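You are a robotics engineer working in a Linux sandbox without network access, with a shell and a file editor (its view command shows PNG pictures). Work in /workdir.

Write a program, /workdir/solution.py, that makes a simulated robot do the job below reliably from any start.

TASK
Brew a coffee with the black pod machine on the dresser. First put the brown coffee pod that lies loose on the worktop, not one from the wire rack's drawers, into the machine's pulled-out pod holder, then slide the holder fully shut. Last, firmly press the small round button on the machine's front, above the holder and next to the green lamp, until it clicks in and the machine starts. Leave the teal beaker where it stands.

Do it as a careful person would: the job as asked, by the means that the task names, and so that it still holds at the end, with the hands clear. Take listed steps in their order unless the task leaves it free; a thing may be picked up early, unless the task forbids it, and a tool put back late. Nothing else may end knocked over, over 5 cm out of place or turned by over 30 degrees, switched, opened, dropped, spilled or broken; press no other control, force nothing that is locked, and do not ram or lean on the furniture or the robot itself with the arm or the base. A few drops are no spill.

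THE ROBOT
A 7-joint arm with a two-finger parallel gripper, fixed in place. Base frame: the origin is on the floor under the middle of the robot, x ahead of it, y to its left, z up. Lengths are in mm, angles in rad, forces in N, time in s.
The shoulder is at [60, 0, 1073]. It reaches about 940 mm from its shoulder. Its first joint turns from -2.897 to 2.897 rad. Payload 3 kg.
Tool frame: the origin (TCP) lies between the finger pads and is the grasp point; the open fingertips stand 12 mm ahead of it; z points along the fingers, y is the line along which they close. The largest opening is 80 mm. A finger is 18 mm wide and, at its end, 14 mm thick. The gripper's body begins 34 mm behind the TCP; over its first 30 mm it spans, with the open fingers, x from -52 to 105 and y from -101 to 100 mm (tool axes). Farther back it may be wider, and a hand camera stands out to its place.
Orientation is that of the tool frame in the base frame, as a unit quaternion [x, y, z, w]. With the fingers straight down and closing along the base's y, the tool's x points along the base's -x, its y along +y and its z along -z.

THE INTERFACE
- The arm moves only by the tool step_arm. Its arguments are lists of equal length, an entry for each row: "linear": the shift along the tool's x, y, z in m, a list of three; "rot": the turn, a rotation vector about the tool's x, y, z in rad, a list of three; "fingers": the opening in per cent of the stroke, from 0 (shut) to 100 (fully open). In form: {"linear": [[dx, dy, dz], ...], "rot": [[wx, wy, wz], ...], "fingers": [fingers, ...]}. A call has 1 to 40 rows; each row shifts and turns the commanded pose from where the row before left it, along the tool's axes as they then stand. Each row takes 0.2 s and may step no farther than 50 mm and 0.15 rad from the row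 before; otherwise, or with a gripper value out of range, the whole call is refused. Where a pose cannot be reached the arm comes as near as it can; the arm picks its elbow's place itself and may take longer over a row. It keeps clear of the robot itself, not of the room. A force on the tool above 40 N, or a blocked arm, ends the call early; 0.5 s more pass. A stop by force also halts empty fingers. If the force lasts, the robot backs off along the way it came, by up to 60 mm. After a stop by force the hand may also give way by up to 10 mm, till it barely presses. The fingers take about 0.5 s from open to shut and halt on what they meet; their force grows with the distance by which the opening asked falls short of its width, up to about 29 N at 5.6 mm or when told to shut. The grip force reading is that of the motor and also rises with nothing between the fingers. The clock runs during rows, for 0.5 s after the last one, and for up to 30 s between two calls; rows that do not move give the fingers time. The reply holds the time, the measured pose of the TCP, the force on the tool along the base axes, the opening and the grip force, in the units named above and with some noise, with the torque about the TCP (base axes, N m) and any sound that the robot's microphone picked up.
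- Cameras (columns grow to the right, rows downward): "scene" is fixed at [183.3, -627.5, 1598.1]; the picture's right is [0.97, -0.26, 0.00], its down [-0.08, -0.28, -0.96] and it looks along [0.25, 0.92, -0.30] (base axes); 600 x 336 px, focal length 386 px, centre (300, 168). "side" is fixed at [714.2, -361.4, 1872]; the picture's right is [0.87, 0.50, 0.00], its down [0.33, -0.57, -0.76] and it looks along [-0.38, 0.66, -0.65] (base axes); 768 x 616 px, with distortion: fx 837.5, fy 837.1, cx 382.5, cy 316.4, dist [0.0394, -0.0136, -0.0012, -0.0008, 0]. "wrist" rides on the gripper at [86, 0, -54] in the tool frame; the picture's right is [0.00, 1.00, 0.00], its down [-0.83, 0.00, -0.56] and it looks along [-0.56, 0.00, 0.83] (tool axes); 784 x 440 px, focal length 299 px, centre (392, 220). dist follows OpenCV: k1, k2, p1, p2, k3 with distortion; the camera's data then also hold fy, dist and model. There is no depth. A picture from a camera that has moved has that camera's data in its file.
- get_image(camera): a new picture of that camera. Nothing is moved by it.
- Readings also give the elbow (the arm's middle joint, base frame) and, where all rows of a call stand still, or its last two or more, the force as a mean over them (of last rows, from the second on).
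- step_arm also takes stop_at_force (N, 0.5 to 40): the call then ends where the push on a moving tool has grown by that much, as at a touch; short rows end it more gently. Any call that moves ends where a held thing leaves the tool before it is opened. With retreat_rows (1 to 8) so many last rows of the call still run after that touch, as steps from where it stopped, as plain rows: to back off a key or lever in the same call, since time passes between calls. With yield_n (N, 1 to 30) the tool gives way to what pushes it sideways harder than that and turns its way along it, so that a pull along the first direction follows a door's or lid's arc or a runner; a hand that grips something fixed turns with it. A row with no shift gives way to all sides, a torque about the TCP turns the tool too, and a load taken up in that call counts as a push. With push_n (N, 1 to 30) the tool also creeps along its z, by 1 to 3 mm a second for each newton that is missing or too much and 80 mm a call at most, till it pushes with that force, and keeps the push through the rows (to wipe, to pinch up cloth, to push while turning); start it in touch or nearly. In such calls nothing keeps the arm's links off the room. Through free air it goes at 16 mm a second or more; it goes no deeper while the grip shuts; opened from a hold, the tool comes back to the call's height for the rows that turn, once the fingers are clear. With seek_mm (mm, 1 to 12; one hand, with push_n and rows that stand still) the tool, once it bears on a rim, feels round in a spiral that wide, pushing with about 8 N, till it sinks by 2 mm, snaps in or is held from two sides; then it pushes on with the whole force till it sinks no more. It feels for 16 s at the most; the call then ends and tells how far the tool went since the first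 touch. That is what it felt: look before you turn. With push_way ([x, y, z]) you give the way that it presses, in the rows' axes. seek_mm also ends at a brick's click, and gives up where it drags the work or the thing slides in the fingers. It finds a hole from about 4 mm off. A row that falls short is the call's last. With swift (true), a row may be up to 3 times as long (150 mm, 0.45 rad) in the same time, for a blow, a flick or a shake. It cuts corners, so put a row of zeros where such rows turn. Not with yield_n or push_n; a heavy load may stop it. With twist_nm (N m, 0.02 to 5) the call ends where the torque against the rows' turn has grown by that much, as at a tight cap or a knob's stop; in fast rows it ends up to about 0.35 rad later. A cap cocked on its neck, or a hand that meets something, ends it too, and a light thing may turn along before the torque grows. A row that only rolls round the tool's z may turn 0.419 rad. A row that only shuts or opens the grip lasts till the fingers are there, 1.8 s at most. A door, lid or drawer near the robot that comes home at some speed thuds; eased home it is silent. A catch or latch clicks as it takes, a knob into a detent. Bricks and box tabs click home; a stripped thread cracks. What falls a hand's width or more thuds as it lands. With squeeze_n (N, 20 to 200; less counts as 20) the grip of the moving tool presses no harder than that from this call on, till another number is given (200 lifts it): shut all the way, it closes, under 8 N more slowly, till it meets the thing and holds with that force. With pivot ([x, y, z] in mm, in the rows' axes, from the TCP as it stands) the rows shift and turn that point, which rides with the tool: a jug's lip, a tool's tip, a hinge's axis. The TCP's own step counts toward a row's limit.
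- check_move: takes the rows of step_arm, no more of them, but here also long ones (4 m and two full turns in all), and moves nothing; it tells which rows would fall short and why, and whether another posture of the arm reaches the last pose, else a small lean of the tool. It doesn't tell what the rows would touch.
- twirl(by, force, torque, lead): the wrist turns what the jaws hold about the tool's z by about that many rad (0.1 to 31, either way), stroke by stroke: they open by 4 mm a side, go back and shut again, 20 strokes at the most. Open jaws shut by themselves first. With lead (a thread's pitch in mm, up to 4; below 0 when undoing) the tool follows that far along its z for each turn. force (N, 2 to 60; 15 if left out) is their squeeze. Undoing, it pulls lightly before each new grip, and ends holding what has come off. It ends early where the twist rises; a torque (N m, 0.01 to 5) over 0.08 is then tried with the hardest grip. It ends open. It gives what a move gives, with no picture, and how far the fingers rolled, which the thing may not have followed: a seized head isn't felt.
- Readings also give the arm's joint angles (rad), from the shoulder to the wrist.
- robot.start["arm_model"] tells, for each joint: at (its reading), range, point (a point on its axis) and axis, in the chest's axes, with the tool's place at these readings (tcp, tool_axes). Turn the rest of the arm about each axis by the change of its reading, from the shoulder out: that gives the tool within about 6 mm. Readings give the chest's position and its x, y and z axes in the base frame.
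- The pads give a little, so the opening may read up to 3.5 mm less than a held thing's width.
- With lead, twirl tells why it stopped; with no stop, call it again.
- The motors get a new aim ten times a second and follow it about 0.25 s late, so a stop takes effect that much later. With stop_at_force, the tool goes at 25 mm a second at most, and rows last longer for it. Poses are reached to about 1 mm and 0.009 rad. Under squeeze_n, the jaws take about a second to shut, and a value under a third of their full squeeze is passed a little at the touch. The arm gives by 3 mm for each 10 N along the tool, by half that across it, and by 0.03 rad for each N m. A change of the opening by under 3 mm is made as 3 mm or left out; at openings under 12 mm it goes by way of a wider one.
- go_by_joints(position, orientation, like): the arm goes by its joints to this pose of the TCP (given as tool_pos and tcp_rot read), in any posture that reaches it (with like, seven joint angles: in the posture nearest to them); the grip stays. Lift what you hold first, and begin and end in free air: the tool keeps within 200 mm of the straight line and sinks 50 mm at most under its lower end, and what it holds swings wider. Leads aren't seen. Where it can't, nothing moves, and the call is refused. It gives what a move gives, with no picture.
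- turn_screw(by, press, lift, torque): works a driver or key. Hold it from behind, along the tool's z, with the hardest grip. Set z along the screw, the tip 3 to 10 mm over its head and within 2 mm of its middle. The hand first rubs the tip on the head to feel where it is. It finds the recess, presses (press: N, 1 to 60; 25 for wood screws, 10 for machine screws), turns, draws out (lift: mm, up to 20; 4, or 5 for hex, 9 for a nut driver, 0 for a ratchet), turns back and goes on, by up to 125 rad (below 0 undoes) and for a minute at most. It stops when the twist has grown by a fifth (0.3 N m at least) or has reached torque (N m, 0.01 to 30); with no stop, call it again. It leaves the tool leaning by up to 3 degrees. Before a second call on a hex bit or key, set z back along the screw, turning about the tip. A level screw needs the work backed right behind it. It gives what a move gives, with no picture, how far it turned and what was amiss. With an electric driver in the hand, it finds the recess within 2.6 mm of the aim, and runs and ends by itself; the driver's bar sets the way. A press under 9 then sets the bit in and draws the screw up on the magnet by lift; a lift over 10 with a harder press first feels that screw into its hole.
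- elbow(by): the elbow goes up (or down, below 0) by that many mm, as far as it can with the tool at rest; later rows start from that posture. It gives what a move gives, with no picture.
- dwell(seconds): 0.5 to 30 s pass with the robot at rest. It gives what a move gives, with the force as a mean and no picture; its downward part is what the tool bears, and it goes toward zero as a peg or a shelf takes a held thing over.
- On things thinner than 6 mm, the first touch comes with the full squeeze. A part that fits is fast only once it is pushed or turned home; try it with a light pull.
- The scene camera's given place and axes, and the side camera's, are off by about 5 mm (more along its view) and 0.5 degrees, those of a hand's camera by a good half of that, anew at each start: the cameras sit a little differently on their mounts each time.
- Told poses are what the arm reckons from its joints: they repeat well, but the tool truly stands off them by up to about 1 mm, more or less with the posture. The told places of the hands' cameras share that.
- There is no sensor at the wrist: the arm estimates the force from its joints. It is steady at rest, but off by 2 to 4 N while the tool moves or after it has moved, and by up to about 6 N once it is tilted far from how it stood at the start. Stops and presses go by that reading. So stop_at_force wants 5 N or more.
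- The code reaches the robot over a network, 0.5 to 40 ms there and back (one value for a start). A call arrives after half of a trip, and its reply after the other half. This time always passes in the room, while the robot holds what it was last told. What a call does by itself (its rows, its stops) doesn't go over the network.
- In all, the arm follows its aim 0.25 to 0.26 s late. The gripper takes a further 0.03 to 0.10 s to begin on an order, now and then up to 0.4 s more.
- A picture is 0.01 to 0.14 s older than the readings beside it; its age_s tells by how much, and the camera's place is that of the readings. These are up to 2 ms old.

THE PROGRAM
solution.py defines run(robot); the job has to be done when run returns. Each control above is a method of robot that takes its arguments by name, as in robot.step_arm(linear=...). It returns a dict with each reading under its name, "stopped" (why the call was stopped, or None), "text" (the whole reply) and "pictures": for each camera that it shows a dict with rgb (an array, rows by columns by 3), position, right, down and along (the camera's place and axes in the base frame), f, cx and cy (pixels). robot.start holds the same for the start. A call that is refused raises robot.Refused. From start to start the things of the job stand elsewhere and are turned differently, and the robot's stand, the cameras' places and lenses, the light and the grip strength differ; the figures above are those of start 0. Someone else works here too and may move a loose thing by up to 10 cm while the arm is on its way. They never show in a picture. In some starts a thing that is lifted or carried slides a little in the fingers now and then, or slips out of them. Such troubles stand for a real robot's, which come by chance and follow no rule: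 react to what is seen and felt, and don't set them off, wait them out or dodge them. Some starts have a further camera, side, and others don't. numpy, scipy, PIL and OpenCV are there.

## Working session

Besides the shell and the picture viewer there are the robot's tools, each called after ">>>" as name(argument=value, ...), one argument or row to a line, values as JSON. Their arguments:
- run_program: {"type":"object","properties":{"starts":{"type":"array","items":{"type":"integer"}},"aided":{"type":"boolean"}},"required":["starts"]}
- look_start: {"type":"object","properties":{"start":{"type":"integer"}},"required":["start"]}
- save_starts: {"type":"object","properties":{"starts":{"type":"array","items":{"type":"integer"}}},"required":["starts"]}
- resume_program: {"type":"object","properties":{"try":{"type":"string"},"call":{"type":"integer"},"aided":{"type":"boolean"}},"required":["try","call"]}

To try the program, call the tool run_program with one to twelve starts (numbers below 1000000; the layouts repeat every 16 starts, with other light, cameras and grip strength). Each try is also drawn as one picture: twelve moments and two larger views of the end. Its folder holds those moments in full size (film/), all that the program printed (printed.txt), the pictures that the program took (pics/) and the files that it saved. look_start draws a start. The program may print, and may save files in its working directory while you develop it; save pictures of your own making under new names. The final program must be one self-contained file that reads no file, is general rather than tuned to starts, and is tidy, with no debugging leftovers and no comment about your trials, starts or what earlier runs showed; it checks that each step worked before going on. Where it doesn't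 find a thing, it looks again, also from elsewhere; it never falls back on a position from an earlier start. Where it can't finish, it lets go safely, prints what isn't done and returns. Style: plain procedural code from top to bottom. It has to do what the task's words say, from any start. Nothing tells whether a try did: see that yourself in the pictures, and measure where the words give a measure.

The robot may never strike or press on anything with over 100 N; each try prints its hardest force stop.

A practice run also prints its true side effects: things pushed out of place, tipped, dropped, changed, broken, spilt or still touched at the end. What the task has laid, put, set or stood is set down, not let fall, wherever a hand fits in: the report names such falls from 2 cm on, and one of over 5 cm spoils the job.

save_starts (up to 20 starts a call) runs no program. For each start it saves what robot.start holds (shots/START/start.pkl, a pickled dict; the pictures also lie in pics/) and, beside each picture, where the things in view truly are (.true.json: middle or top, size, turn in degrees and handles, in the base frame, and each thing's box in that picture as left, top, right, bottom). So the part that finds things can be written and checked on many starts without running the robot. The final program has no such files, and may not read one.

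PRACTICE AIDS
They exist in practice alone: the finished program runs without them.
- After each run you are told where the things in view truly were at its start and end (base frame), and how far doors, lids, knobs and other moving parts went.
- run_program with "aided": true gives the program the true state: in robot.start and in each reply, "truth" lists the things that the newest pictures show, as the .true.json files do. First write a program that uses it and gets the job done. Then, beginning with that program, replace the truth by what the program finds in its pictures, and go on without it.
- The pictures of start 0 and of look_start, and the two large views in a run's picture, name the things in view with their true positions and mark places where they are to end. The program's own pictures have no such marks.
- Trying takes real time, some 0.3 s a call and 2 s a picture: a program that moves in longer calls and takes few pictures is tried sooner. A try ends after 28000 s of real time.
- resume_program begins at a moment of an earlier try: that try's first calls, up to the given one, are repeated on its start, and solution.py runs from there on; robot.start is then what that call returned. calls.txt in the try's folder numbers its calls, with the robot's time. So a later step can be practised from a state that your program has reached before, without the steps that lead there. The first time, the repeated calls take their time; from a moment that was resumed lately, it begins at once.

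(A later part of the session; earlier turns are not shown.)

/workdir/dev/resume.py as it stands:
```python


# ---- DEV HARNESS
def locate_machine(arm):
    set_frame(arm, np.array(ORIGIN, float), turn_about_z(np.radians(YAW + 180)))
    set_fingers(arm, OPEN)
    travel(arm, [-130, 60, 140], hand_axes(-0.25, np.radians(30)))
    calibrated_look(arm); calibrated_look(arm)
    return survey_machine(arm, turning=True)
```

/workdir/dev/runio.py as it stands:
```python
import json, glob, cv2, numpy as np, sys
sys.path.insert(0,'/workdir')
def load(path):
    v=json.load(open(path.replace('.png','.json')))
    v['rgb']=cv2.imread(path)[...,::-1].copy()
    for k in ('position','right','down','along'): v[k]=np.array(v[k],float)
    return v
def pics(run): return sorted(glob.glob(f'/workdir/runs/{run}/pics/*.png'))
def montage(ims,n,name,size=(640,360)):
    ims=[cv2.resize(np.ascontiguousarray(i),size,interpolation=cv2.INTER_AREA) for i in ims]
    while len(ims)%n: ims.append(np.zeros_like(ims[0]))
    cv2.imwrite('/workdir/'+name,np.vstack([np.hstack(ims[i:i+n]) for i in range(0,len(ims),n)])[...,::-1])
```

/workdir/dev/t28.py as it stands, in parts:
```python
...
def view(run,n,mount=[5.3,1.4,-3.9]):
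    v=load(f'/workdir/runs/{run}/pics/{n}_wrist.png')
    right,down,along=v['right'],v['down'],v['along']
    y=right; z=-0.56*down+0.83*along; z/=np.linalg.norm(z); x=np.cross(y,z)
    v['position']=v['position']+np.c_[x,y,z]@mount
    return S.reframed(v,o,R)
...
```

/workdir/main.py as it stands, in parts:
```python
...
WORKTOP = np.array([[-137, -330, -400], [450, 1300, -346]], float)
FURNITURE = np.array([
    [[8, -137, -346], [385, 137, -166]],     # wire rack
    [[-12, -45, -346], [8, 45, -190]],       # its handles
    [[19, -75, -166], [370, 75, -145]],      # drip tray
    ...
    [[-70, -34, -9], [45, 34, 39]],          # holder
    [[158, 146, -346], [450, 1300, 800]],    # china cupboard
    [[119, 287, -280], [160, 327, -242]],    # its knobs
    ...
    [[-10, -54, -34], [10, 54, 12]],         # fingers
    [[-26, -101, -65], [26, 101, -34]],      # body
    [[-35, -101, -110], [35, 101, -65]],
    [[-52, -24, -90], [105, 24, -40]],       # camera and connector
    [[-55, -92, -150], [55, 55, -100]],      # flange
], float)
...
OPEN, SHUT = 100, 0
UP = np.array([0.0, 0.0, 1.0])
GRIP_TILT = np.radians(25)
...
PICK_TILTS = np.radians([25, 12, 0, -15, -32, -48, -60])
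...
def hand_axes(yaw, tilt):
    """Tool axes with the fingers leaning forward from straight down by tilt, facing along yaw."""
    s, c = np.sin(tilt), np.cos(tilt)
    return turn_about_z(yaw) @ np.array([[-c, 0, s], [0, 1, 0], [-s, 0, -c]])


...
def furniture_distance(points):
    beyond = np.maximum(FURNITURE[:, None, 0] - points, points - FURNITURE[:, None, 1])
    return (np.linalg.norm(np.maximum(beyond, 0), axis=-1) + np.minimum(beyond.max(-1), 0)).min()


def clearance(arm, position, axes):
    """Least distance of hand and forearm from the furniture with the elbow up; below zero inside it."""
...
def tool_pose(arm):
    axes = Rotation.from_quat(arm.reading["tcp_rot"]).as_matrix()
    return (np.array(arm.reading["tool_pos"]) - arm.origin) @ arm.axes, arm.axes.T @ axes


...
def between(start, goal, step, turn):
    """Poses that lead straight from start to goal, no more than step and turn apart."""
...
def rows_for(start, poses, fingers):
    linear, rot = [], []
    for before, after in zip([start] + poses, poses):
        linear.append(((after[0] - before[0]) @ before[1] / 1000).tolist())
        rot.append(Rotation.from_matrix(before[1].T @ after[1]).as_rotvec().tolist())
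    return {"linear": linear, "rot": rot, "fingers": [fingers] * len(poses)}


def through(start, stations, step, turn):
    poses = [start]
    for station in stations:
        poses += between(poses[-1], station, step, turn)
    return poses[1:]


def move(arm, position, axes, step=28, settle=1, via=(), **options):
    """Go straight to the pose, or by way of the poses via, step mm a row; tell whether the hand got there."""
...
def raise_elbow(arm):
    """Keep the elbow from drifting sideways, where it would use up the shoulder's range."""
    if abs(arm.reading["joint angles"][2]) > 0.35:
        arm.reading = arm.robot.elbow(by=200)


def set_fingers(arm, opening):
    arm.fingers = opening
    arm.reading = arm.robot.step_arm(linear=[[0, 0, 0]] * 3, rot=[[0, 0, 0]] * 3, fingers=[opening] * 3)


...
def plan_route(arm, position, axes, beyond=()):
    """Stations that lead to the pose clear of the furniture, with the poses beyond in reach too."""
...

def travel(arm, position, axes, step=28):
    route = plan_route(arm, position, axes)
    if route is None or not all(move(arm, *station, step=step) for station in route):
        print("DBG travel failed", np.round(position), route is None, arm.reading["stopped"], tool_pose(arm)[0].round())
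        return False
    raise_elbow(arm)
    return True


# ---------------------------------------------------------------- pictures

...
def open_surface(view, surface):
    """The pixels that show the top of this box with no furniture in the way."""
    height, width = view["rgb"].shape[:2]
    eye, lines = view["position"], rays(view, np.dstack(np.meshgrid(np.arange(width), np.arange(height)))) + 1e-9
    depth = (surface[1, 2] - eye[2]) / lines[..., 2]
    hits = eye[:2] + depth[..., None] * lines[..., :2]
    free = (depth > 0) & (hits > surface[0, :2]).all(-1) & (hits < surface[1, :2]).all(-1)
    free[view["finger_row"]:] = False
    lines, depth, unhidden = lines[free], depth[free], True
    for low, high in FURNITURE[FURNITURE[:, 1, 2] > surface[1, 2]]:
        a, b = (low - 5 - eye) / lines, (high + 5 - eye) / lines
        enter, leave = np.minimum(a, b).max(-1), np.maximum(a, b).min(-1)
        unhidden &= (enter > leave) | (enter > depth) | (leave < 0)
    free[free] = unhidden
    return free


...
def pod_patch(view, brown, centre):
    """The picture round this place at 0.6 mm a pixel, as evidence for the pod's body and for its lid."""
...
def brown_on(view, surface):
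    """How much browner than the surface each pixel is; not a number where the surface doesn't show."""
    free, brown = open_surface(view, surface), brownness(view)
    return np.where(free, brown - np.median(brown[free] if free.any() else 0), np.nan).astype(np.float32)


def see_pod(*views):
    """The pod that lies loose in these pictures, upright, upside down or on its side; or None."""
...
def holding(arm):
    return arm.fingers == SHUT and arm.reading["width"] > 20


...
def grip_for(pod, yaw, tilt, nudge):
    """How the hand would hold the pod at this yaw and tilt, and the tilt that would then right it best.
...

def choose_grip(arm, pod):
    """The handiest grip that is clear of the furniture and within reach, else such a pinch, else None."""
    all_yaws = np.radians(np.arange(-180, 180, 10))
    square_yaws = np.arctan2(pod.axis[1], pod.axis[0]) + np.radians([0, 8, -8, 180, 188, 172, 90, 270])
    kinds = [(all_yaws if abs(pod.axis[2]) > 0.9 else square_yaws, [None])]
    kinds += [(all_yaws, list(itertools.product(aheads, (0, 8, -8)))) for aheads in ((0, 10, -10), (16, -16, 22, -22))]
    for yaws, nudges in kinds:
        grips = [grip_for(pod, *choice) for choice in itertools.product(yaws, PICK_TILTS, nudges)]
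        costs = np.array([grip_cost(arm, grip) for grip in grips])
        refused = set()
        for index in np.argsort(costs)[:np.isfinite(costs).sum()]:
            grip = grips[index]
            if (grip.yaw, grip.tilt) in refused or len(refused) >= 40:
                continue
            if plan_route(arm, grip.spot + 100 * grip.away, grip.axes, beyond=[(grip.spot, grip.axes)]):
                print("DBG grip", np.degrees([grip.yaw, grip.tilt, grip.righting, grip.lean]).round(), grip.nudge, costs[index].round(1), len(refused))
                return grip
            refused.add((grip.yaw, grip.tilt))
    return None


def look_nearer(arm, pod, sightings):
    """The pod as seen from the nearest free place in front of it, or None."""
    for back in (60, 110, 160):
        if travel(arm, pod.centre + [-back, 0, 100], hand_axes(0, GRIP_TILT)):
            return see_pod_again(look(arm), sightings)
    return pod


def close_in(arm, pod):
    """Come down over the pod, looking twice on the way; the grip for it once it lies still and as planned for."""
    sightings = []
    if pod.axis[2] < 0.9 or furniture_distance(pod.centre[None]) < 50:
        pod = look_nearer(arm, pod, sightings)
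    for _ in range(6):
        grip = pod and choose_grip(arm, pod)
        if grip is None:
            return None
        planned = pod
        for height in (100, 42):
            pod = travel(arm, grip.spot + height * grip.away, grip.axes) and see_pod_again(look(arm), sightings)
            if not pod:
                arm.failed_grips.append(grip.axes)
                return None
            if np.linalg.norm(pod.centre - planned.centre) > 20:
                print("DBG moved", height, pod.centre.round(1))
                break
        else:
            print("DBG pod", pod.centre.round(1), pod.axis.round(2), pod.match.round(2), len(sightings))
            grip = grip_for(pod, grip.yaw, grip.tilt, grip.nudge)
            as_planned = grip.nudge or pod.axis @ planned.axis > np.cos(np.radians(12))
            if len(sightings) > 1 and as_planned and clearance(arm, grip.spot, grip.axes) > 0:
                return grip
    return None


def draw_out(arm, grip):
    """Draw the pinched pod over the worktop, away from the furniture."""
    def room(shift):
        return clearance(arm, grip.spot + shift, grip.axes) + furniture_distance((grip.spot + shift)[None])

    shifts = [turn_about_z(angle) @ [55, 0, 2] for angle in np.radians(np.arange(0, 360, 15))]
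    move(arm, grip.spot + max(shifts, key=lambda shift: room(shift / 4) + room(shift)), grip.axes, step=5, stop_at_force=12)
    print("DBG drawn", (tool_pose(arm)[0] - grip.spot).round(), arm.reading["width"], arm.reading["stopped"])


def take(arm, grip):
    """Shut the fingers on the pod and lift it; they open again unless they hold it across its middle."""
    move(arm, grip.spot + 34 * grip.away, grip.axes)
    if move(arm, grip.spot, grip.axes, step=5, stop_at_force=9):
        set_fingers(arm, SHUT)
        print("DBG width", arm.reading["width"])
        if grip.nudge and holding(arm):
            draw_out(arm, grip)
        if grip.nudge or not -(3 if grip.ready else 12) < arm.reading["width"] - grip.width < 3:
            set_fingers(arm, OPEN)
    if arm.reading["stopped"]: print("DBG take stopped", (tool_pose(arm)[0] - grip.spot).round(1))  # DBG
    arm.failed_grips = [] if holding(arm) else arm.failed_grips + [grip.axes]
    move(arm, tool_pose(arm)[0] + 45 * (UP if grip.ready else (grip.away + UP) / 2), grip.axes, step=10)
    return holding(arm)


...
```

```bash
cd /workdir; python - <<'E'
s=open('main.py').read()
def rep(a,b):
    global s
    assert s.count(a)==1,(s.count(a),a)
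    s=s.replace(a,b)
rep("[[8, -137, -346], [385, 137, -166]],     # wire rack","[[-1, -135, -346], [385, 135, -166]],    # wire rack")
rep("[[-12, -45, -346], [8, 45, -190]],       # its handles","[[-22, -45, -346], [8, 45, -190]],       # its handles")
rep("[[158, 146, -346], [450, 1300, 800]],","[[154, 146, -346], [450, 1300, 800]],")
rep('''    [[-26, -101, -65], [26, 101, -34]],      # body
    [[-35, -101, -110], [35, 101, -65]],
    [[-52, -24, -90], [105, 24, -40]],       # camera and connector
''','''    [[-26, -101, -65], [26, 103, -34]],      # body
    [[-35, -101, -110], [35, 103, -65]],
    [[-52, -24, -90], [105, 24, -44]],       # camera and connector
''')
a=s.index('def travel(');b=s.index('# ---------------------------------------------------------------- pictures')
s=s[:a]+'''def glide(arm, position, axes, step=28):
    """Go straight to the pose, slowly and feeling for a touch wherever the furniture is near."""
    poses = between(tool_pose(arm), (position, axes), 10, 0.06)
    for tight, stretch in itertools.groupby(poses, lambda pose: clearance(arm, *pose) < 12):
        care = {"step": 3, "stop_at_force": 12} if tight else {"step": step}
        if not move(arm, *list(stretch)[-1], **care):
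            return False
    return True


def travel(arm, position, axes, step=28):
    route = plan_route(arm, position, axes)
    if route is None or not all(glide(arm, *station, step=step) for station in route):
        if route: print("DBG travel failed", np.round(position), arm.reading["stopped"], tool_pose(arm)[0].round())  # DBG
        return False
    raise_elbow(arm)
    return True


'''+s[b:]
rep("a, b = (low - 5 - eye) / lines, (high + 5 - eye) / lines","a, b = (low - 2 - eye) / lines, (high + 2 - eye) / lines")
rep("list(itertools.product(aheads, (0, 8, -8)))) for aheads in ((0, 10, -10), (16, -16, 22, -22))]","list(itertools.product(aheads, (0, 6, -6, 12, -12)))) for aheads in ((0, 8, -8), (16, -16))]")
rep("move(arm, tool_pose(arm)[0] + 45 * (UP if grip.ready else (grip.away + UP) / 2), grip.axes, step=10)","glide(arm, tool_pose(arm)[0] + 45 * grip.away, grip.axes, step=10)")
rep("        if travel(arm, pod.centre + [-back, 0, 100], hand_axes(0, GRIP_TILT)):","        place, axes = pod.centre + [-back, 0, 100], hand_axes(0, GRIP_TILT)\n        if clearance(arm, place, axes) > 12 and travel(arm, place, axes):")
open('main.py','w').write(s)
E
cd dev; python - <<'E'
from t28 import *
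np.set_printoptions(precision=2,suppress=True)
def V(n):
    v=view('019_start311',n); v['finger_row']=305; return v
for ns in (['068'],['071'],['085'],['092'],['095'],['085','092'],['085','092','095']):
    p=S.see_pod(*[V(n) for n in ns]); print(ns,p and (p.centre,p.axis,p.match.round(2)))
ims=[]
for n in ('068','085','092','095'):
    v=V(n); c=np.array([61,155,-328.]); b=S.brown_on(v,S.WORKTOP); pa=S.pod_patch(v,b,c)
    zoom=pa['f']/v['f']; M=np.c_[zoom*np.eye(2),[pa['cx']-v['cx']*zoom,pa['cy']-v['cy']*zoom]]
    ims+=[cv2.warpAffine(v['rgb'],M,(200,200)),np.dstack([(pa['body']*127+128).astype(np.uint8)]*3)]
montage(ims,4,'c1.png',(300,300))
E
```

```text
['068'] (array([  54.1 ,  149.89, -327.15]), array([ 0.96, -0.14,  0.26]), np.float64(0.65))
['071'] (array([  49.21,  151.72, -327.15]), array([ 0.95, -0.19,  0.26]), np.float64(0.67))
['085'] (array([  49.71,  151.91, -327.15]), array([ 0.95, -0.19,  0.26]), np.float64(0.67))
['092'] (array([  58.95,  162.28, -327.15]), array([0.82, 0.5 , 0.26]), np.float64(0.61))
['095'] (array([  58.05,  157.78, -331.  ]), array([0., 0., 1.]), np.float64(0.84))
['085', '092'] (array([  63.95,  152.78, -331.  ]), array([ 0.,  0., -1.]), np.float64(0.64))
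['085', '092', '095'] (array([  57.55,  156.78, -331.  ]), array([0., 0., 1.]), np.float64(0.62))
```

View /workdir/c1.png

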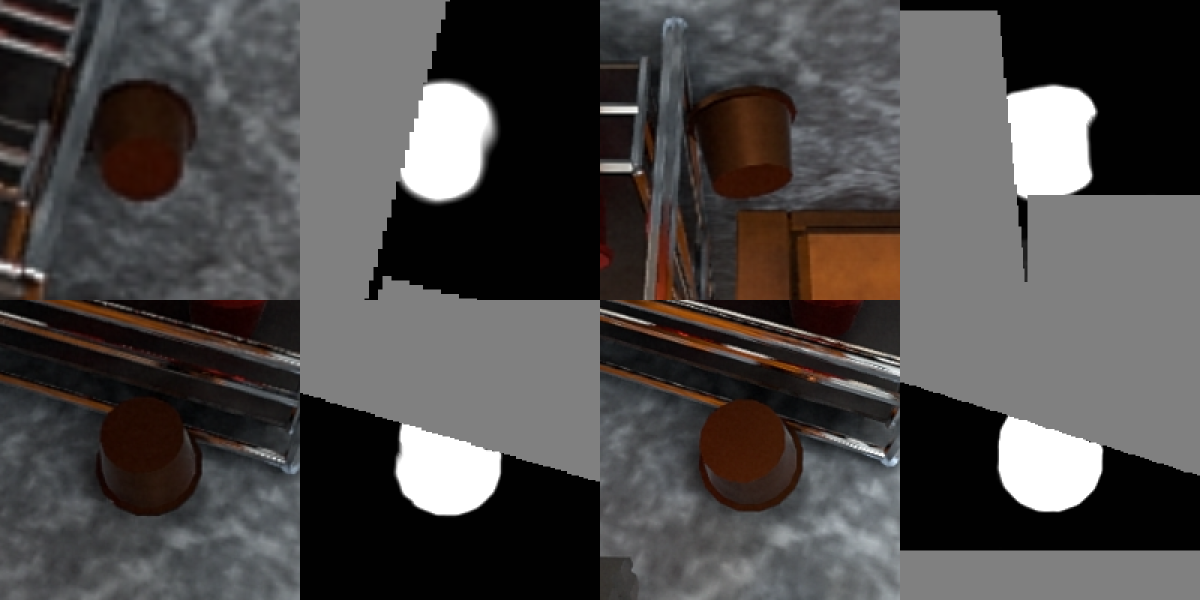

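```bash
cd /workdir; python - <<'E'
s=open('main.py').read()
def rep(a,b):
    global s
    assert s.count(a)==1,(s.count(a),a)
    s=s.replace(a,b)
rep('''def choose_grip(arm, pod):
    """The handiest grip that is clear of the furniture and within reach, else such a pinch, else None."""
''','''def cramped(pod):
    return furniture_distance(pod.centre[None]) < 45


def choose_grip(arm, pod):
    """The handiest grip that is clear of the furniture and within reach, else such a pinch, else None.

    Close to the furniture it is hard to see how a fallen pod lies, so there it is only pinched.
    """
''')
rep('''        grips = [grip_for(pod, *choice) for choice in itertools.product(yaws, PICK_TILTS, nudges)]
''','''        grips = [grip_for(pod, *choice) for choice in itertools.product(yaws, PICK_TILTS, nudges)]
        grips = [grip for grip in grips if grip.ready or grip.nudge or not cramped(pod)]
''')
rep("if pod.axis[2] < 0.9 or furniture_distance(pod.centre[None]) < 50:","if pod.axis[2] < 0.9 or cramped(pod):")
rep('''    """Draw the pinched pod over the worktop, away from the furniture."""
    def room(shift):
        return clearance(arm, grip.spot + shift, grip.axes) + furniture_distance((grip.spot + shift)[None])
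''','''    """Draw the pinched pod over the worktop, away from the furniture and from the worktop's edges."""
    def room(shift):
        spot = grip.spot + shift
        return min(20, clearance(arm, spot, grip.axes)) + min(furniture_distance(spot[None]), *(spot - WORKTOP[0])[:2])
''')
rep('''    """Shut the fingers on the pod and lift it; they open again unless they hold it across its middle."""
    move(arm, grip.spot + 34 * grip.away, grip.axes)
''','''    """Shut the fingers on the pod and lift it. Unless they hold it across its middle, they only draw it out."""
    glide(arm, grip.spot + 34 * grip.away, grip.axes)
''')
rep('''        if grip.nudge and holding(arm):
            draw_out(arm, grip)
        if grip.nudge or not -(3 if grip.ready else 12) < arm.reading["width"] - grip.width < 3:
            set_fingers(arm, OPEN)
''','''        if grip.nudge or not -(3 if grip.ready else 12) < arm.reading["width"] - grip.width < 3:
            if holding(arm):
                draw_out(arm, grip)
            set_fingers(arm, OPEN)
''')
open('main.py','w').write(s)
E
(cat main.py dev/resume.py; echo 'ORIGIN, YAW = [626, -280, 1256], 180') > solution.py; python -c "import solution"
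```

```text
(no output)
```

>>> resume_program(
  try="018_start311",
  call=38,
)

```text
start 311: the program ran to its end; ended at 365 s after 159 calls; force stops 0; side effects: none; picture: runs/024_start311/film.png
truly, at the start (base frame, mm): coffee pod middle [658.0, 83.0, 925.0], turned 46.0 degrees; coffee machine holder top [626.0, -280.0, 1256.0], turned 180.0 degrees; pod holder middle [614.0, -280.0, 1268.0], slid to 85.0 (shut 0.0, open 85.0); coffee button middle [667.0, -310.0, 1344.0], slid to -0.0 (shut 0.0, open 3.0)
truly, at the end (base frame, mm): coffee pod middle [702.0, -135.0, 929.0], turned -78.0 degrees; coffee machine holder top [626.0, -280.0, 1256.0], turned 180.0 degrees; pod holder middle [614.0, -280.0, 1268.0], slid to 85.0 (shut 0.0, open 85.0); coffee button middle [667.0, -310.0, 1344.0], slid to -0.0 (shut 0.0, open 3.0); espresso beaker middle [710.0, -280.0, 1154.0], turned -180.0 degrees; pod coffee machine middle [820.0, -280.0, 1235.0], turned -90.0 degrees; mug middle [876.0, -240.0, 1536.0], turned -84.0 degrees; mug middle [873.0, -378.0, 1536.0], turned -93.0 degrees; coffee pod middle [680.0, -280.0, 1022.0], turned -180.0 degrees; coffee pod middle [680.0, -350.0, 1022.0], turned -180.0 degrees
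truly, parts that move: pod holder slides from 0 (shut) to 85 (open) mm: 85 at the start, 85 to 85 on the way, 85 at the end; coffee button slides from 0 (shut) to 3 (open) mm: -0 at the start, -0 to -0 on the way, -0 at the end; right china cupboard door turns from 0 (shut) to 100 (open) degrees: 0 at the start, 0 to 0 on the way, 0 at the end; upper pod drawer slides from 0 (shut) to 200 (open) mm: 0 at the start, 0 to 0 on the way, 0 at the end; lower pod drawer slides from 0 (shut) to 200 (open) mm: 0 at the start, 0 to 0 on the way, 0 at the end; battery drawer slides from 0 (shut) to 394 (open) mm: 0 at the start, 0 to 0 on the way, 0 at the end; tea light drawer slides from 0 (shut) to 205 (open) mm: -0 at the start, -0 to -0 on the way, -0 at the end
DBG mount [ 5.2  1.5 -3.9] 0.8
DBG mount [-0.1  0.5  0. ] 0.83
DBG machine [ 40.2  -30.46  87.25  -0.01   0.05] [0.82 0.75]
DBG found [  51.9  151.  -327.1] [ 0.95 -0.19  0.26] 0.68
DBG grip [-90.  25.  25.  75.] (-16, -6) 7.1 0
DBG found [  52.2  150.7 -327.1] [ 0.96 -0.12  0.26] 0.67
DBG grip [110. -60. -48.  82.] (16, 0) 7.6 0
DBG pod [  55.4  156.9 -331. ] [0. 0. 1.] 0.66 3
DBG width 0.0
DBG found [  67.   141.  -327.1] [ 0.96 -0.14  0.26] 0.47
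DBG found [  67.2  141.  -327.1] [ 0.95 -0.17  0.26] 0.46
DBG found [  66.8  140.8 -327.1] [ 0.95 -0.17  0.26] 0.45
DBG found [  67.1  140.8 -327.1] [ 0.96 -0.14  0.26] 0.46
DBG found [  67.1  140.8 -327.1] [ 0.95 -0.17  0.26] 0.46
DBG found [  66.9  141.1 -327.1] [ 0.95 -0.17  0.26] 0.47
DBG found [  67.3  141.3 -327.1] [ 0.95 -0.19  0.26] 0.47
DBG found [  67.   141.1 -327.1] [ 0.95 -0.17  0.26] 0.47
DBG found [  66.6  141.5 -327.1] [ 0.94 -0.21  0.26] 0.46
DBG found [  66.6  141.1 -327.1] [ 0.95 -0.15  0.26] 0.46
DBG found [  67.7  141.2 -327.1] [ 0.96 -0.14  0.26] 0.45
DBG found [  66.6  140.8 -327.1] [ 0.95 -0.17  0.26] 0.46
DBG found [  66.7  140.5 -327.1] [ 0.95 -0.17  0.26] 0.46
DBG found [  66.9  141.  -327.1] [ 0.95 -0.19  0.26] 0.47
Not done: put the pod into the holder, shut the holder, start the machine
```

```bash
cd /workdir; cat > dev/drop.py <<'E'


# ---- DEV HARNESS: lets the pod go at a random row of the carry, to exercise the recovery
import random
_move, _carry = move, carry_to_holder
_count = [0]
def _truth(arm):
    out = []
    for cam in ("scene", "side"):
        try: r = arm.robot.get_image(camera=cam)
        except Exception: continue
        for t in r.get("truth", []):
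            if t["name"] == "coffee pod":
                c = (np.array(t["centre"]) - arm.origin) @ arm.axes
                if not (abs(c[1]) < 115 and c[0] > 20 and -330 < c[2] < -200):
                    out.append((c.round().tolist(), t.get("tilt")))
    return out[:1]

def move(arm, position, axes, step=28, settle=1, via=(), **options):
    if not via or _count[0] >= 5:
        return _move(arm, position, axes, step, settle, via, **options)
    _count[0] += 1
    poses = through(tool_pose(arm), [*via, (position, axes)], step, 0.12)
    k = random.randrange(8, len(poses) - 1)
    rows = rows_for(tool_pose(arm), poses[:k + 3], SHUT)
    rows["fingers"][k:] = [OPEN] * len(rows["fingers"][k:])
    arm.reading = arm.robot.step_arm(**rows)
    arm.fingers = OPEN
    arm.reading = arm.robot.dwell(seconds=3)
    print("DROP", poses[k][0].round().tolist(), _truth(arm))
    return False

_load = load_pod
def load_pod(arm):
    while True:
        before = _count[0]
        if _load(arm): return True
        if _count[0] - before < 2 or _count[0] >= 6: return False
def shut_holder(arm): return True
def start_machine(arm): return True
_run = run
def run(robot):
    _run(robot)
    print("\n" * 700 + " " * 1400 + "END")
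E
python - <<'E'
s=open('main.py').read()
def rep(a,b):
    global s
    assert s.count(a)==1,(s.count(a),a)
    s=s.replace(a,b)
open('main.py','w').write(s)
E
cat main.py dev/drop.py > solution.py
```

```text
(no output)
```

>>> run_program(
  starts=[400,401,402,404,407,412,413,414],
  aided=true,
)

```text
start 400: the program ran to its end; ended at 427 s after 336 calls; force stops 0; side effects: coffee pod h7 was dropped, not set down; picture: runs/025_start400/film.png
truly, at the start (base frame, mm): coffee pod middle [401.0, 282.0, 925.0], turned 118.0 degrees; coffee machine holder top [570.0, 103.0, 1256.0], turned -135.0 degrees; pod holder middle [561.0, 94.0, 1268.0], slid to 85.0 (shut 0.0, open 85.0); coffee button middle [620.0, 111.0, 1344.0], slid to -0.0 (shut 0.0, open 3.0)
truly, at the end (base frame, mm): coffee pod middle [482.0, 156.0, 925.0], turned 180.0 degrees; coffee machine holder top [570.0, 103.0, 1256.0], turned -135.0 degrees; pod holder middle [561.0, 94.0, 1268.0], slid to 85.0 (shut 0.0, open 85.0); coffee button middle [620.0, 111.0, 1344.0], slid to -0.0 (shut 0.0, open 3.0); espresso beaker middle [629.0, 163.0, 1154.0], turned -135.0 degrees; pod coffee machine middle [707.0, 240.0, 1235.0], turned -45.0 degrees; mug middle [718.0, 308.0, 1536.0], turned -39.0 degrees; mug middle [814.0, 208.0, 1536.0], turned -48.0 degrees; coffee pod middle [608.0, 141.0, 1022.0], turned -135.0 degrees; coffee pod middle [658.0, 92.0, 1022.0], turned -135.0 degrees
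truly, parts that move: pod holder slides from 0 (shut) to 85 (open) mm: 85 at the start, 85 to 85 on the way, 85 at the end; coffee button slides from 0 (shut) to 3 (open) mm: -0 at the start, -0 to -0 on the way, -0 at the end; right china cupboard door turns from 0 (shut) to 100 (open) degrees: 0 at the start, 0 to 0 on the way, 0 at the end; upper pod drawer slides from 0 (shut) to 200 (open) mm: 0 at the start, 0 to 0 on the way, 0 at the end; tea light drawer slides from 0 (shut) to 205 (open) mm: 0 at the start, 0 to 0 on the way, 0 at the end; battery drawer slides from 0 (shut) to 394 (open) mm: 0 at the start, 0 to 0 on the way, 0 at the end; lower pod drawer slides from 0 (shut) to 200 (open) mm: 0 at the start, 0 to 0 on the way, 0 at the end
8.7 -331. ] [0. 0. 1.] 0.64
DBG found [ -22.1   99.  -331. ] [0. 0. 1.] 0.65
DBG found [ -22.5   98.8 -331. ] [0. 0. 1.] 0.68
DBG found [ -22.    98.5 -331. ] [0. 0. 1.] 0.66
DBG found [ -22.3   98.8 -331. ] [0. 0. 1.] 0.65
DBG found [ -22.1   99.1 -331. ] [0. 0. 1.] 0.66
DBG found [ -21.5   98.5 -331. ] [0. 0. 1.] 0.65
Not done: put the pod into the holder, shut the holder, start the machine




























































































































































































































































































































































































































































































































































































































































































































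                                                                                                                                                                                                                                                                                                                                                                                                                                                                                                                                                                                                                                                                                                                                                                                                                                                                                                                                                                                                                                                                                                                                                                                                                                                                                                                                                                                                                                                        END

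start 401: the program ran to its end; ended at 419 s after 356 calls; force stops 0; side effects: coffee pod h7 on the floor; coffee pod h7 was dropped, not set down; picture: runs/025_start401/film.png
truly, at the start (base frame, mm): coffee pod middle [617.0, 444.0, 925.0], turned -134.0 degrees; coffee machine holder top [676.0, -30.0, 1256.0], turned 180.0 degrees; pod holder middle [664.0, -30.0, 1268.0], slid to 85.0 (shut 0.0, open 85.0); coffee button middle [717.0, -60.0, 1344.0], slid to -0.0 (shut 0.0, open 3.0)
truly, at the end (base frame, mm): 
truly, parts that move: pod holder slides from 0 (shut) to 85 (open) mm: 85 at the start, 85 to 85 on the way, 85 at the end; coffee button slides from 0 (shut) to 3 (open) mm: -0 at the start, -0 to -0 on the way, -0 at the end; upper pod drawer slides from 0 (shut) to 200 (open) mm: 0 at the start, 0 to 0 on the way, -0 at the end; battery drawer slides from 0 (shut) to 394 (open) mm: 0 at the start, 0 to 0 on the way, 0 at the end; clothes peg drawer slides from 0 (shut) to 205 (open) mm: 0 at the start, 0 to 0 on the way, 0 at the end; tea light drawer slides from 0 (shut) to 205 (open) mm: 0 at the start, 0 to 0 on the way, 0 at the end; right china cupboard door turns from 0 (shut) to 100 (open) degrees: 0 at the start, 0 to 0 on the way, 0 at the end; lower pod drawer slides from 0 (shut) to 200 (open) mm: 0 at the start, 0 to 0 on the way, 0 at the end
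 [ 0.  -0.   0.9] 44.4
DBG found [  -9.9  327.9 -331. ] [0. 0. 1.] 0.92
DBG grip [10. 25. 25.  0.] None 0.1 0
DBG pod [  -9.8  330.5 -331. ] [0. 0. 1.] 1.02 2
DBG width 44.7
DROP [-20.0, 40.0, 84.0] []
DBG carry ended 20 84.0 [-4.  1. 84.] 79.8 None
DBG seated [14.14  2.    0.  ] 0.07
DBG seated [14.14  3.    0.  ] 0.07
Not done: put the pod into the holder, shut the holder, start the machine




























































































































































































































































































































































































































































































































































































































































































































                                                                                                                                                                                                                                                                                                                                                                                                                                                                                                                                                                                                                                                                                                                                                                                                                                                                                                                                                                                                                                                                                                                                                                                                                                                                                                                                                        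                                                                                                END

start 402: the program ran to its end; ended at 1253 s after 1371 calls; force stops 0; side effects: coffee pod h7 was dropped, not set down; picture: runs/025_start402/film.png
truly, at the start (base frame, mm): coffee pod middle [318.0, 722.0, 925.0], turned 69.0 degrees; coffee machine holder top [426.0, 320.0, 1256.0], turned 180.0 degrees; pod holder middle [414.0, 320.0, 1268.0], slid to 85.0 (shut 0.0, open 85.0); coffee button middle [467.0, 290.0, 1344.0], slid to -0.0 (shut 0.0, open 3.0)
truly, at the end (base frame, mm): coffee pod middle [419.0, 649.0, 929.0], turned 161.0 degrees; coffee machine holder top [446.0, 320.0, 1256.0], turned 180.0 degrees; pod holder middle [433.0, 320.0, 1268.0], slid to 65.1 (shut 0.0, open 85.0); coffee button middle [467.0, 290.0, 1344.0], slid to -0.0 (shut 0.0, open 3.0); tea light drawer middle [678.0, 628.0, 984.0], slid to 0.0 (shut 0.0, open 205.0); clothes peg drawer middle [678.0, 883.0, 984.0], slid to 0.0 (shut 0.0, open 205.0); coffee pod middle [480.0, 320.0, 1022.0], turned -180.0 degrees; coffee pod middle [480.0, 320.0, 939.0], turned -180.0 degrees; coffee pod middle [550.0, 320.0, 1022.0], turned -180.0 degrees; coffee pod middle [550.0, 320.0, 939.0], turned -180.0 degrees; espresso beaker middle [510.0, 320.0, 1154.0], turned -180.0 degrees; upper pod drawer middle [612.0, 320.0, 1011.0], slid to 0.0 (shut 0.0, open 200.0); lower pod drawer middle [612.0, 320.0, 928.0], slid to 0.0 (shut 0.0, open 200.0); wire pod rack middle [620.0, 320.0, 1000.0], turned -90.0 degrees; coffee pod middle [480.0, 250.0, 1022.0], turned -180.0 degrees; coffee pod middle [480.0, 250.0, 939.0], turned -180.0 degrees
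truly, parts that move: pod holder slides from 0 (shut) to 85 (open) mm: 85 at the start, 65.1 to 85 on the way, 65.1 at the end; coffee button slides from 0 (shut) to 3 (open) mm: -0 at the start, -0 to -0 on the way, -0 at the end; upper pod drawer slides from 0 (shut) to 200 (open) mm: 0 at the start, 0 to 0 on the way, 0 at the end; battery drawer slides from 0 (shut) to 394 (open) mm: 0 at the start, 0 to 0 on the way, 0 at the end; tea light drawer slides from 0 (shut) to 205 (open) mm: 0 at the start, 0 to 0 on the way, 0 at the end; clothes peg drawer slides from 0 (shut) to 205 (open) mm: 0 at the start, 0 to 0 on the way, 0 at the end; lower pod drawer slides from 0 (shut) to 200 (open) mm: 0 at the start, 0 to 0 on the way, 0 at the end; teaspoon drawer slides from 0 (shut) to 394 (open) mm: 0 at the start, 0 to 0 on the way, 0 at the end
[   0.3  342.3 -327.1] [0.31 0.91 0.26] 0.72 3
DBG width 44.0
DBG put 330 75.0
DBG down [ 0.  -0.1  0.1] 44.0
DBG found [  11.6  332.8 -327.1] [0.58 0.77 0.26] 0.65
DBG grip [51. 25. 25. 75.] None 10.9 0
DBG pod [  13.1  334.  -327.1] [0.54 0.8  0.26] 0.87 3
DBG width 44.4
DBG put 330 90.0
DBG down [-0.   0.4  0.6] 44.4
Not done: put the pod into the holder, shut the holder, start the machine




























































































































































































































































































































































































































































































































































































































































































































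                                                                                                                                                                                                                                                                                                                                                                                                                                                                                                                                                                                                                                                                                                                                                                                                                                                                                                                                                                                                                                                                                                                                                                                                                                                                                                                                                                                                                                                        END

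start 404: the program ran to its end; ended at 640 s after 299 calls; force stops 0; side effects: none; picture: runs/025_start404/film.png
truly, at the start (base frame, mm): coffee pod middle [419.0, 368.0, 925.0], turned 162.0 degrees; coffee machine holder top [711.0, 174.0, 1256.0], turned -135.0 degrees; pod holder middle [703.0, 165.0, 1268.0], slid to 85.0 (shut 0.0, open 85.0); coffee button middle [762.0, 182.0, 1344.0], slid to -0.0 (shut 0.0, open 3.0)
truly, at the end (base frame, mm): coffee pod middle [642.0, 412.0, 925.0], turned -10.0 degrees; coffee machine holder top [711.0, 174.0, 1256.0], turned -135.0 degrees; pod holder middle [703.0, 165.0, 1268.0], slid to 85.0 (shut 0.0, open 85.0); coffee button middle [762.0, 182.0, 1344.0], slid to -0.0 (shut 0.0, open 3.0); espresso beaker middle [771.0, 233.0, 1154.0], turned -135.0 degrees; pod coffee machine middle [849.0, 311.0, 1235.0], turned -45.0 degrees; mug middle [860.0, 379.0, 1536.0], turned -39.0 degrees; mug middle [956.0, 279.0, 1536.0], turned -48.0 degrees; coffee pod middle [750.0, 212.0, 1022.0], turned -135.0 degrees; coffee pod middle [799.0, 163.0, 1022.0], turned -135.0 degrees
truly, parts that move: pod holder slides from 0 (shut) to 85 (open) mm: 85 at the start, 85 to 85 on the way, 85 at the end; coffee button slides from 0 (shut) to 3 (open) mm: -0 at the start, -0 to -0 on the way, -0 at the end; right china cupboard door turns from 0 (shut) to 100 (open) degrees: 0 at the start, 0 to 0 on the way, 0 at the end; upper pod drawer slides from 0 (shut) to 200 (open) mm: 0 at the start, 0 to 0 on the way, 0 at the end; tea light drawer slides from 0 (shut) to 205 (open) mm: 0 at the start, 0 to 0 on the way, 0 at the end; battery drawer slides from 0 (shut) to 394 (open) mm: 0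 at the start, 0 to 0 on the way, 0 at the end; clothes peg drawer slides from 0 (shut) to 205 (open) mm: 0 at the start, 0 to 0 on the way, 0 at the end; lower pod drawer slides from 0 (shut) to 200 (open) mm: 0 at the start, 0 to 0 on the way, 0 at the end
1.] 0.68 3
DBG found [ 106.3  214.2 -327.1] [ 0.92 -0.31  0.26] 0.6
DBG grip [160. -60. -48.  12.] (16, -6) 9.2 0
DBG pod [ 118.2  218.  -331. ] [ 0.  0. -1.] 0.68 3
DBG found [ 106.7  213.7 -327.1] [ 0.93 -0.26  0.26] 0.6
DBG grip [160. -60. -48.  12.] (16, -12) 9.2 0
DBG pod [ 117.8  218.4 -331. ] [ 0.  0. -1.] 0.68 3
Not done: put the pod into the holder, shut the holder, start the machine




























































































































































































































































































































































































































































































































































































































































































































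                                                                                                                                                                                                                                                                                                                                                                                                                                                                                                                                                                                                                                                                                                                                                                                                                                                                                                                                                                                                                                                                                                                                                                                                                                                                                                                                                                                                                                                        END

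start 407: the program ran to its end; ended at 517 s after 378 calls; force stops 0; side effects: coffee pod h7 was dropped, not set down; picture: runs/025_start407/film.png
truly, at the start (base frame, mm): coffee pod middle [658.0, 83.0, 925.0], turned 46.0 degrees; coffee machine holder top [626.0, -280.0, 1256.0], turned 180.0 degrees; pod holder middle [614.0, -280.0, 1268.0], slid to 85.0 (shut 0.0, open 85.0); coffee button middle [667.0, -310.0, 1344.0], slid to -0.0 (shut 0.0, open 3.0)
truly, at the end (base frame, mm): coffee pod middle [619.0, -286.0, 1271.0], turned 93.0 degrees; coffee machine holder top [626.0, -280.0, 1256.0], turned 180.0 degrees; pod holder middle [614.0, -280.0, 1268.0], slid to 84.9 (shut 0.0, open 85.0); coffee button middle [667.0, -310.0, 1344.0], slid to -0.0 (shut 0.0, open 3.0); espresso beaker middle [710.0, -280.0, 1154.0], turned 180.0 degrees; pod coffee machine middle [820.0, -280.0, 1235.0], turned -90.0 degrees; coffee pod middle [680.0, -280.0, 1022.0], turned 180.0 degrees; coffee pod middle [680.0, -350.0, 1022.0], turned 180.0 degrees
truly, parts that move: pod holder slides from 0 (shut) to 85 (open) mm: 85 at the start, 84.9 to 85 on the way, 84.9 at the end; coffee button slides from 0 (shut) to 3 (open) mm: -0 at the start, -0 to -0 on the way, -0 at the end; upper pod drawer slides from 0 (shut) to 200 (open) mm: 0 at the start, 0 to 0 on the way, 0 at the end; tea light drawer slides from 0 (shut) to 205 (open) mm: 0 at the start, 0 to 0 on the way, 0 at the end; battery drawer slides from 0 (shut) to 394 (open) mm: 0 at the start, 0 to 0 on the way, 0 at the end; clothes peg drawer slides from 0 (shut) to 205 (open) mm: 0 at the start, 0 to 0 on the way, 0 at the end; lower pod drawer slides from 0 (shut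) to 200 (open) mm: 0 at the start, 0 to 0 on the way, 0 at the end; teaspoon drawer slides from 0 (shut) to 394 (open) mm: 0 at the start, 0 to 0 on the way, 0 at the end
) 6.3 0
DBG pod [ -27.7   98.1 -331. ] [0. 0. 1.] 0.65 3
DBG width 44.5
DBG drawn [-39.  39.   2.] 44.5 None
DBG found [ -66.3  145.3 -331. ] [0. 0. 1.] 1.09
DBG grip [-30.  25.  25.   0.] None 0.4 0
DBG pod [ -65.6  147.6 -331. ] [0. 0. 1.] 0.94 2
DBG width 44.5
DBG held [  1.8   0.  -22. ] 16.4 0.61
DBG lowered [-5.9  0.  48.7] 44.5
DBG seated [-4.95 -6.    0.  ] 0.66
The coffee is brewing.




























































































































































































































































































































































































































































































































































































































































































































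                                                                                                                                                                                                                                                                                                                                                                                                                                                                                                                                                                                                                                                                                                                                                                                                                                                                                                                                                                                                                                                                                                                                                                                                                                                                                                                                                                                                                                                        END

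start 412: the program ran to its end; ended at 89 s after 94 calls; force stops 0; side effects: coffee pod h7 on the floor; coffee pod h7 was dropped, not set down; picture: runs/025_start412/film.png
truly, at the start (base frame, mm): coffee pod middle [109.0, 791.0, 925.0], turned -18.0 degrees; coffee machine holder top [499.0, 528.0, 1256.0], turned -135.0 degrees; pod holder middle [490.0, 519.0, 1268.0], slid to 85.0 (shut 0.0, open 85.0); coffee button middle [550.0, 536.0, 1344.0], slid to -0.0 (shut 0.0, open 3.0)
truly, at the end (base frame, mm): coffee pod middle [494.0, -338.0, 15.0], turned -52.0 degrees; coffee machine holder top [499.0, 528.0, 1256.0], turned -135.0 degrees; pod holder middle [490.0, 519.0, 1268.0], slid to 85.0 (shut 0.0, open 85.0); coffee button middle [550.0, 536.0, 1344.0], slid to -0.0 (shut 0.0, open 3.0); espresso beaker middle [559.0, 587.0, 1154.0], turned -135.0 degrees; pod coffee machine middle [636.0, 665.0, 1235.0], turned -45.0 degrees; coffee pod middle [537.0, 566.0, 1022.0], turned -135.0 degrees; coffee pod middle [587.0, 516.0, 1022.0], turned -135.0 degrees
truly, parts that move: pod holder slides from 0 (shut) to 85 (open) mm: 85 at the start, 85 to 85 on the way, 85 at the end; coffee button slides from 0 (shut) to 3 (open) mm: -0 at the start, -0 to -0 on the way, -0 at the end; upper pod drawer slides from 0 (shut) to 200 (open) mm: 0 at the start, 0 to 0 on the way, 0 at the end; battery drawer slides from 0 (shut) to 394 (open) mm: 0 at the start, 0 to 0 on the way, 0 at the end; clothes peg drawer slides from 0 (shut) to 205 (open) mm: 0 at the start, 0 to 0 on the way, 0 at the end; tea light drawer slides from 0 (shut) to 205 (open) mm: 0 at the start, 0 to 0 on the way, 0 at the end
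pose is now the measured one
DBG found [  40.2  300.1 -331. ] [0. 0. 1.] 0.94
DBG grip [10. 25. 25.  0.] None 0.1 0
DBG pod [  38.4  300.8 -331. ] [0. 0. 1.] 0.97 2
DBG width 44.5
DROP [-28.0, 82.0, 84.0] [([-619.0, -606.0, -1241.0], 0)]
DBG carry ended 20 0 [-18.  41.  86.] 80.0 None
DBG seated [11.88  2.    0.  ] 0.04
Not done: put the pod into the holder, shut the holder, start the machine




























































































































































































































































































































































































































































































































































































































































































































                                                                                                                                                                                                                                                                                                                                                                                                                                                                                                                                                                                                                                                                                                                                                                                                                                                                                                                                                                                                                                                                                                                                                                                                                                                                                                                                                        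                                                                                                END

start 413: the program ran to its end; ended at 813 s after 6191 calls; force stops 0; side effects: coffee pod h7 was dropped, not set down; picture: runs/025_start413/film.png
truly, at the start (base frame, mm): coffee pod middle [765.0, 288.0, 925.0], turned -28.0 degrees; coffee machine holder top [528.0, -75.0, 1256.0], turned 135.0 degrees; pod holder middle [519.0, -66.0, 1268.0], slid to 85.0 (shut 0.0, open 85.0); coffee button middle [536.0, -125.0, 1344.0], slid to -0.0 (shut 0.0, open 3.0)
truly, at the end (base frame, mm): coffee pod middle [1172.0, 452.0, 925.0], turned 136.0 degrees; pod holder middle [519.0, -66.0, 1268.0], slid to 85.0 (shut 0.0, open 85.0); coffee button middle [536.0, -125.0, 1344.0], slid to -0.0 (shut 0.0, open 3.0); espresso beaker middle [587.0, -134.0, 1154.0], turned 135.0 degrees; pod coffee machine middle [665.0, -212.0, 1235.0], turned -135.0 degrees; mug middle [732.0, -223.0, 1536.0], turned -129.0 degrees; mug middle [633.0, -319.0, 1536.0], turned -138.0 degrees; coffee pod middle [566.0, -113.0, 1022.0], turned 135.0 degrees; coffee pod middle [516.0, -163.0, 1022.0], turned 135.0 degrees
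truly, parts that move: pod holder slides from 0 (shut) to 85 (open) mm: 85 at the start, 85 to 85 on the way, 85 at the end; coffee button slides from 0 (shut) to 3 (open) mm: -0 at the start, -0 to -0 on the way, -0 at the end; upper pod drawer slides from 0 (shut) to 200 (open) mm: 0 at the start, 0 to 0 on the way, 0 at the end; battery drawer slides from 0 (shut) to 394 (open) mm: 0 at the start, 0 to 0 on the way, 0 at the end; tea light drawer slides from 0 (shut) to 205 (open) mm: 0 at the start, 0 to 0 on the way, 0 at the end; clothes peg drawer slides from 0 (shut) to 205 (open) mm: 0 at the start, 0 to 0 on the way, 0 at the end; teaspoon drawer slides from 0 (shut) to 394 (open) mm: 0 at the start, 0 to 0 on the way, 0 at the end; right china cupboard door turns from 0 (shut) to 100 (open) degrees: 0 at the start, 0 to 0 on the way, 0 at the end
 0. -1.] 0.91
DBG found [  83.4  822.2 -331. ] [ 0.  0. -1.] 0.9
DBG found [  83.1  823.  -331. ] [ 0.  0. -1.] 0.9
DBG found [  83.   822.1 -331. ] [ 0.  0. -1.] 0.9
DBG found [  83.1  822.3 -331. ] [ 0.  0. -1.] 0.9
DBG found [  83.2  822.3 -331. ] [ 0.  0. -1.] 0.89
DBG found [  83.2  823.  -331. ] [ 0.  0. -1.] 0.92
Not done: put the pod into the holder, shut the holder, start the machine




























































































































































































































































































































































































































































































































































































































































































































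                                                                                                                                                                                                                                                                                                                                                                                                                                                                                                                                                                                                                                                                                                                                                                                                                                                                                                                                                                                                                                                                                                                                                                                                                                                                                                                                                                                                                                                        END

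start 414: the program ran to its end; ended at 138 s after 172 calls; force stops 0; side effects: coffee pod h7 on the floor; picture: runs/025_start414/film.png
truly, at the start (base frame, mm): coffee pod middle [673.0, -486.0, 925.0], turned 102.0 degrees; coffee machine holder top [370.0, -476.0, 1256.0], turned 90.0 degrees; pod holder middle [370.0, -464.0, 1268.0], slid to 85.0 (shut 0.0, open 85.0); coffee button middle [340.0, -517.0, 1344.0], slid to -0.0 (shut 0.0, open 3.0); mug middle [135.0, -725.0, 1536.0], turned -176.0 degrees
truly, at the end (base frame, mm): coffee pod middle [1244.0, 473.0, 19.0], turned 79.0 degrees; coffee machine holder top [370.0, -476.0, 1256.0], turned 90.0 degrees; pod holder middle [370.0, -464.0, 1268.0], slid to 85.0 (shut 0.0, open 85.0); coffee button middle [340.0, -517.0, 1344.0], slid to -0.0 (shut 0.0, open 3.0); espresso beaker middle [370.0, -560.0, 1154.0], turned 90.0 degrees; pod coffee machine middle [370.0, -670.0, 1235.0], turned 180.0 degrees; mug middle [410.0, -726.0, 1536.0], turned -174.0 degrees; mug middle [272.0, -723.0, 1536.0], turned 177.0 degrees; coffee pod middle [370.0, -530.0, 1022.0], turned 90.0 degrees; coffee pod middle [300.0, -530.0, 1022.0], turned 90.0 degrees
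truly, parts that move: pod holder slides from 0 (shut) to 85 (open) mm: 85 at the start, 85 to 85 on the way, 85 at the end; coffee button slides from 0 (shut) to 3 (open) mm: -0 at the start, -0 to -0 on the way, -0 at the end; upper pod drawer slides from 0 (shut) to 200 (open) mm: 0 at the start, 0 to 0 on the way, 0 at the end; tea light drawer slides from 0 (shut) to 205 (open) mm: 0 at the start, 0 to 0 on the way, 0 at the end; battery drawer slides from 0 (shut) to 394 (open) mm: 0 at the start, 0 to 0 on the way, 0 at the end; lower pod drawer slides from 0 (shut) to 200 (open) mm: 0 at the start, 0 to 0 on the way, 0 at the end; clothes peg drawer slides from 0 (shut) to 205 (open) mm: 0 at the start, 0 to 0 on the way, 0 at the end
00.4 -331. ] [ 0.  0. -1.] 0.76 3
DBG width 41.3
DBG put 330 150.0
DBG travel failed [ -17.  334. -273.] stopped in row 15: the held thing left the tool; the commanded pose is now the measured one [ -44.  325. -273.]
DBG down [-27.1  -8.5  44.8] 0.0
DBG seated [13.58  2.    0.  ] 0.06
DBG seated [13.58  2.    0.  ] 0.06
Not done: put the pod into the holder, shut the holder, start the machine




























































































































































































































































































































































































































































































































































































































































































































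                                                                                                                                                                                                                                                                                                                                                                                                                                                                                                                                                                                                                                                                                                                                                                                                                                                                                                                                                                                                                                                                                                                                                                                                                                                                                                                                                                                                                                                        END
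```

```bash
cd /workdir; for s in 400 401 402 404 407 412 413 414; do echo "== $s"; grep -h "DROP\|carry ended.*left" runs/025_start$s/printed.txt | cut -c1-110; done; c(){ sed 's/DBG //; s/  */ /g; s/\[ /[/g' | cut -c1-90; }; echo; echo 400; tac runs/025_start400/printed.txt | awk '/DROP/{print; exit} NF{print}' | tac | head -12 | c; echo 404; grep . runs/025_start404/printed.txt | sed -n 5,22p | c
```

```text
== 400
DROP [20.0, 300.0, 84.0] [([28.0, 226.0, -331.0], 0)]
DROP [-28.0, 105.0, 84.0] [([-25.0, 100.0, -331.0], 0)]
== 401
DROP [20.0, 300.0, 84.0] [([-35.0, 297.0, -330.0], 180)]
DROP [-12.0, 200.0, 84.0] [([-40.0, 293.0, -330.0], 180)]
DROP [20.0, 300.0, 2.0] [([-42.0, 287.0, -330.0], 180)]
DROP [-20.0, 40.0, 84.0] []
== 402
DROP [-28.0, 105.0, 84.0] [([-36.0, 60.0, -326.0], 75)]
DROP [20.0, 300.0, -27.0] [([24.0, 305.0, -330.0], 0)]
DROP [-21.0, 171.0, 72.0] [([59.0, 216.0, -330.0], 180)]
== 404
DROP [20.0, 300.0, 57.0] [([117.0, 218.0, -331.0], 180)]
== 407
DROP [-28.0, 150.0, 84.0] [([4.0, 182.0, -326.0], 75)]
DROP [12.0, 275.0, 84.0] [([15.0, 284.0, -330.0], 0)]
DROP [20.0, 300.0, 30.0] [([15.0, 296.0, -330.0], 0)]
DROP [4.0, 250.0, 84.0] [([-91.0, 265.0, -330.0], 180)]
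DROP [-28.0, 105.0, 84.0] [([-28.0, 98.0, -330.0], 0)]
== 412
DBG carry ended 20 0 [  19.  300. -272.] 0.0 stopped in row 7: the held thing left the tool; the commanded pos
DROP [-28.0, 82.0, 84.0] [([-619.0, -606.0, -1241.0], 0)]
== 413
DROP [-28.0, 105.0, 84.0] [([-96.0, 71.0, -330.0], 0)]
DROP [20.0, 300.0, -25.0] [([41.0, 268.0, -330.0], 0)]
DROP [20.0, 300.0, 57.0] [([84.0, 829.0, -330.0], 180)]
== 414
DROP [-7.0, 217.0, 2.0] [([-14.0, 224.0, -331.0], 0)]
DROP [-20.0, 40.0, 84.0] [([-120.0, 300.0, -331.0], 180)]

400
DROP [-28.0, 105.0, 84.0] [([-25.0, 100.0, -331.0], 0)]
carry ended 20 84.0 [-27. 61. 85.] 79.8 None
found [-22. 99.4 -331. ] [0. 0. 1.] 0.67
found [-21.7 99.1 -331. ] [0. 0. 1.] 0.65
found [-22.1 98.7 -331. ] [0. 0. 1.] 0.65
found [-21.9 98.6 -331. ] [0. 0. 1.] 0.64
found [-21.5 98.7 -331. ] [0. 0. 1.] 0.66
found [-22. 99. -331.] [0. 0. 1.] 0.66
found [-22.1 98.6 -331. ] [0. 0. 1.] 0.67
found [-21.9 98.7 -331. ] [0. 0. 1.] 0.65
found [-22. 99.1 -331. ] [0. 0. 1.] 0.64
found [-21.9 98.8 -331. ] [0. 0. 1.] 0.64
404
found [-71.7 342.4 -331. ] [0. 0. 1.] 0.93
grip [0. 25. 25. 0.] None 0.0 0
pod [-73.2 343.5 -331. ] [0. 0. 1.] 1.0 2
width 44.7
DROP [20.0, 300.0, 57.0] [([117.0, 218.0, -331.0], 180)]
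carry ended 20 84.0 [20. 300. -186.] 0.0 None
found [119.1 216. -331. ] [0. 0. -1.] 0.66
grip [160. -60. -48. 12.] (16, -12) 9.3 0
pod [118.1 218.7 -331. ] [0. 0. -1.] 0.67 3
found [106.6 214.2 -327.1] [0.94 -0.24 0.26] 0.61
grip [160. -60. -48. 12.] (16, -6) 9.2 0
pod [117.7 218.3 -331. ] [0. 0. -1.] 0.67 3
found [119.7 215.8 -331. ] [0. 0. -1.] 0.66
grip [160. -60. -48. 12.] (16, -12) 9.2 0
pod [118.1 218.2 -331. ] [0. 0. -1.] 0.68 3
found [106.6 214.4 -327.1] [0.93 -0.26 0.26] 0.61
grip [160. -60. -48. 12.] (16, -12) 9.2 0
pod [118.1 218.1 -331. ] [0. 0. -1.] 0.67 3
```

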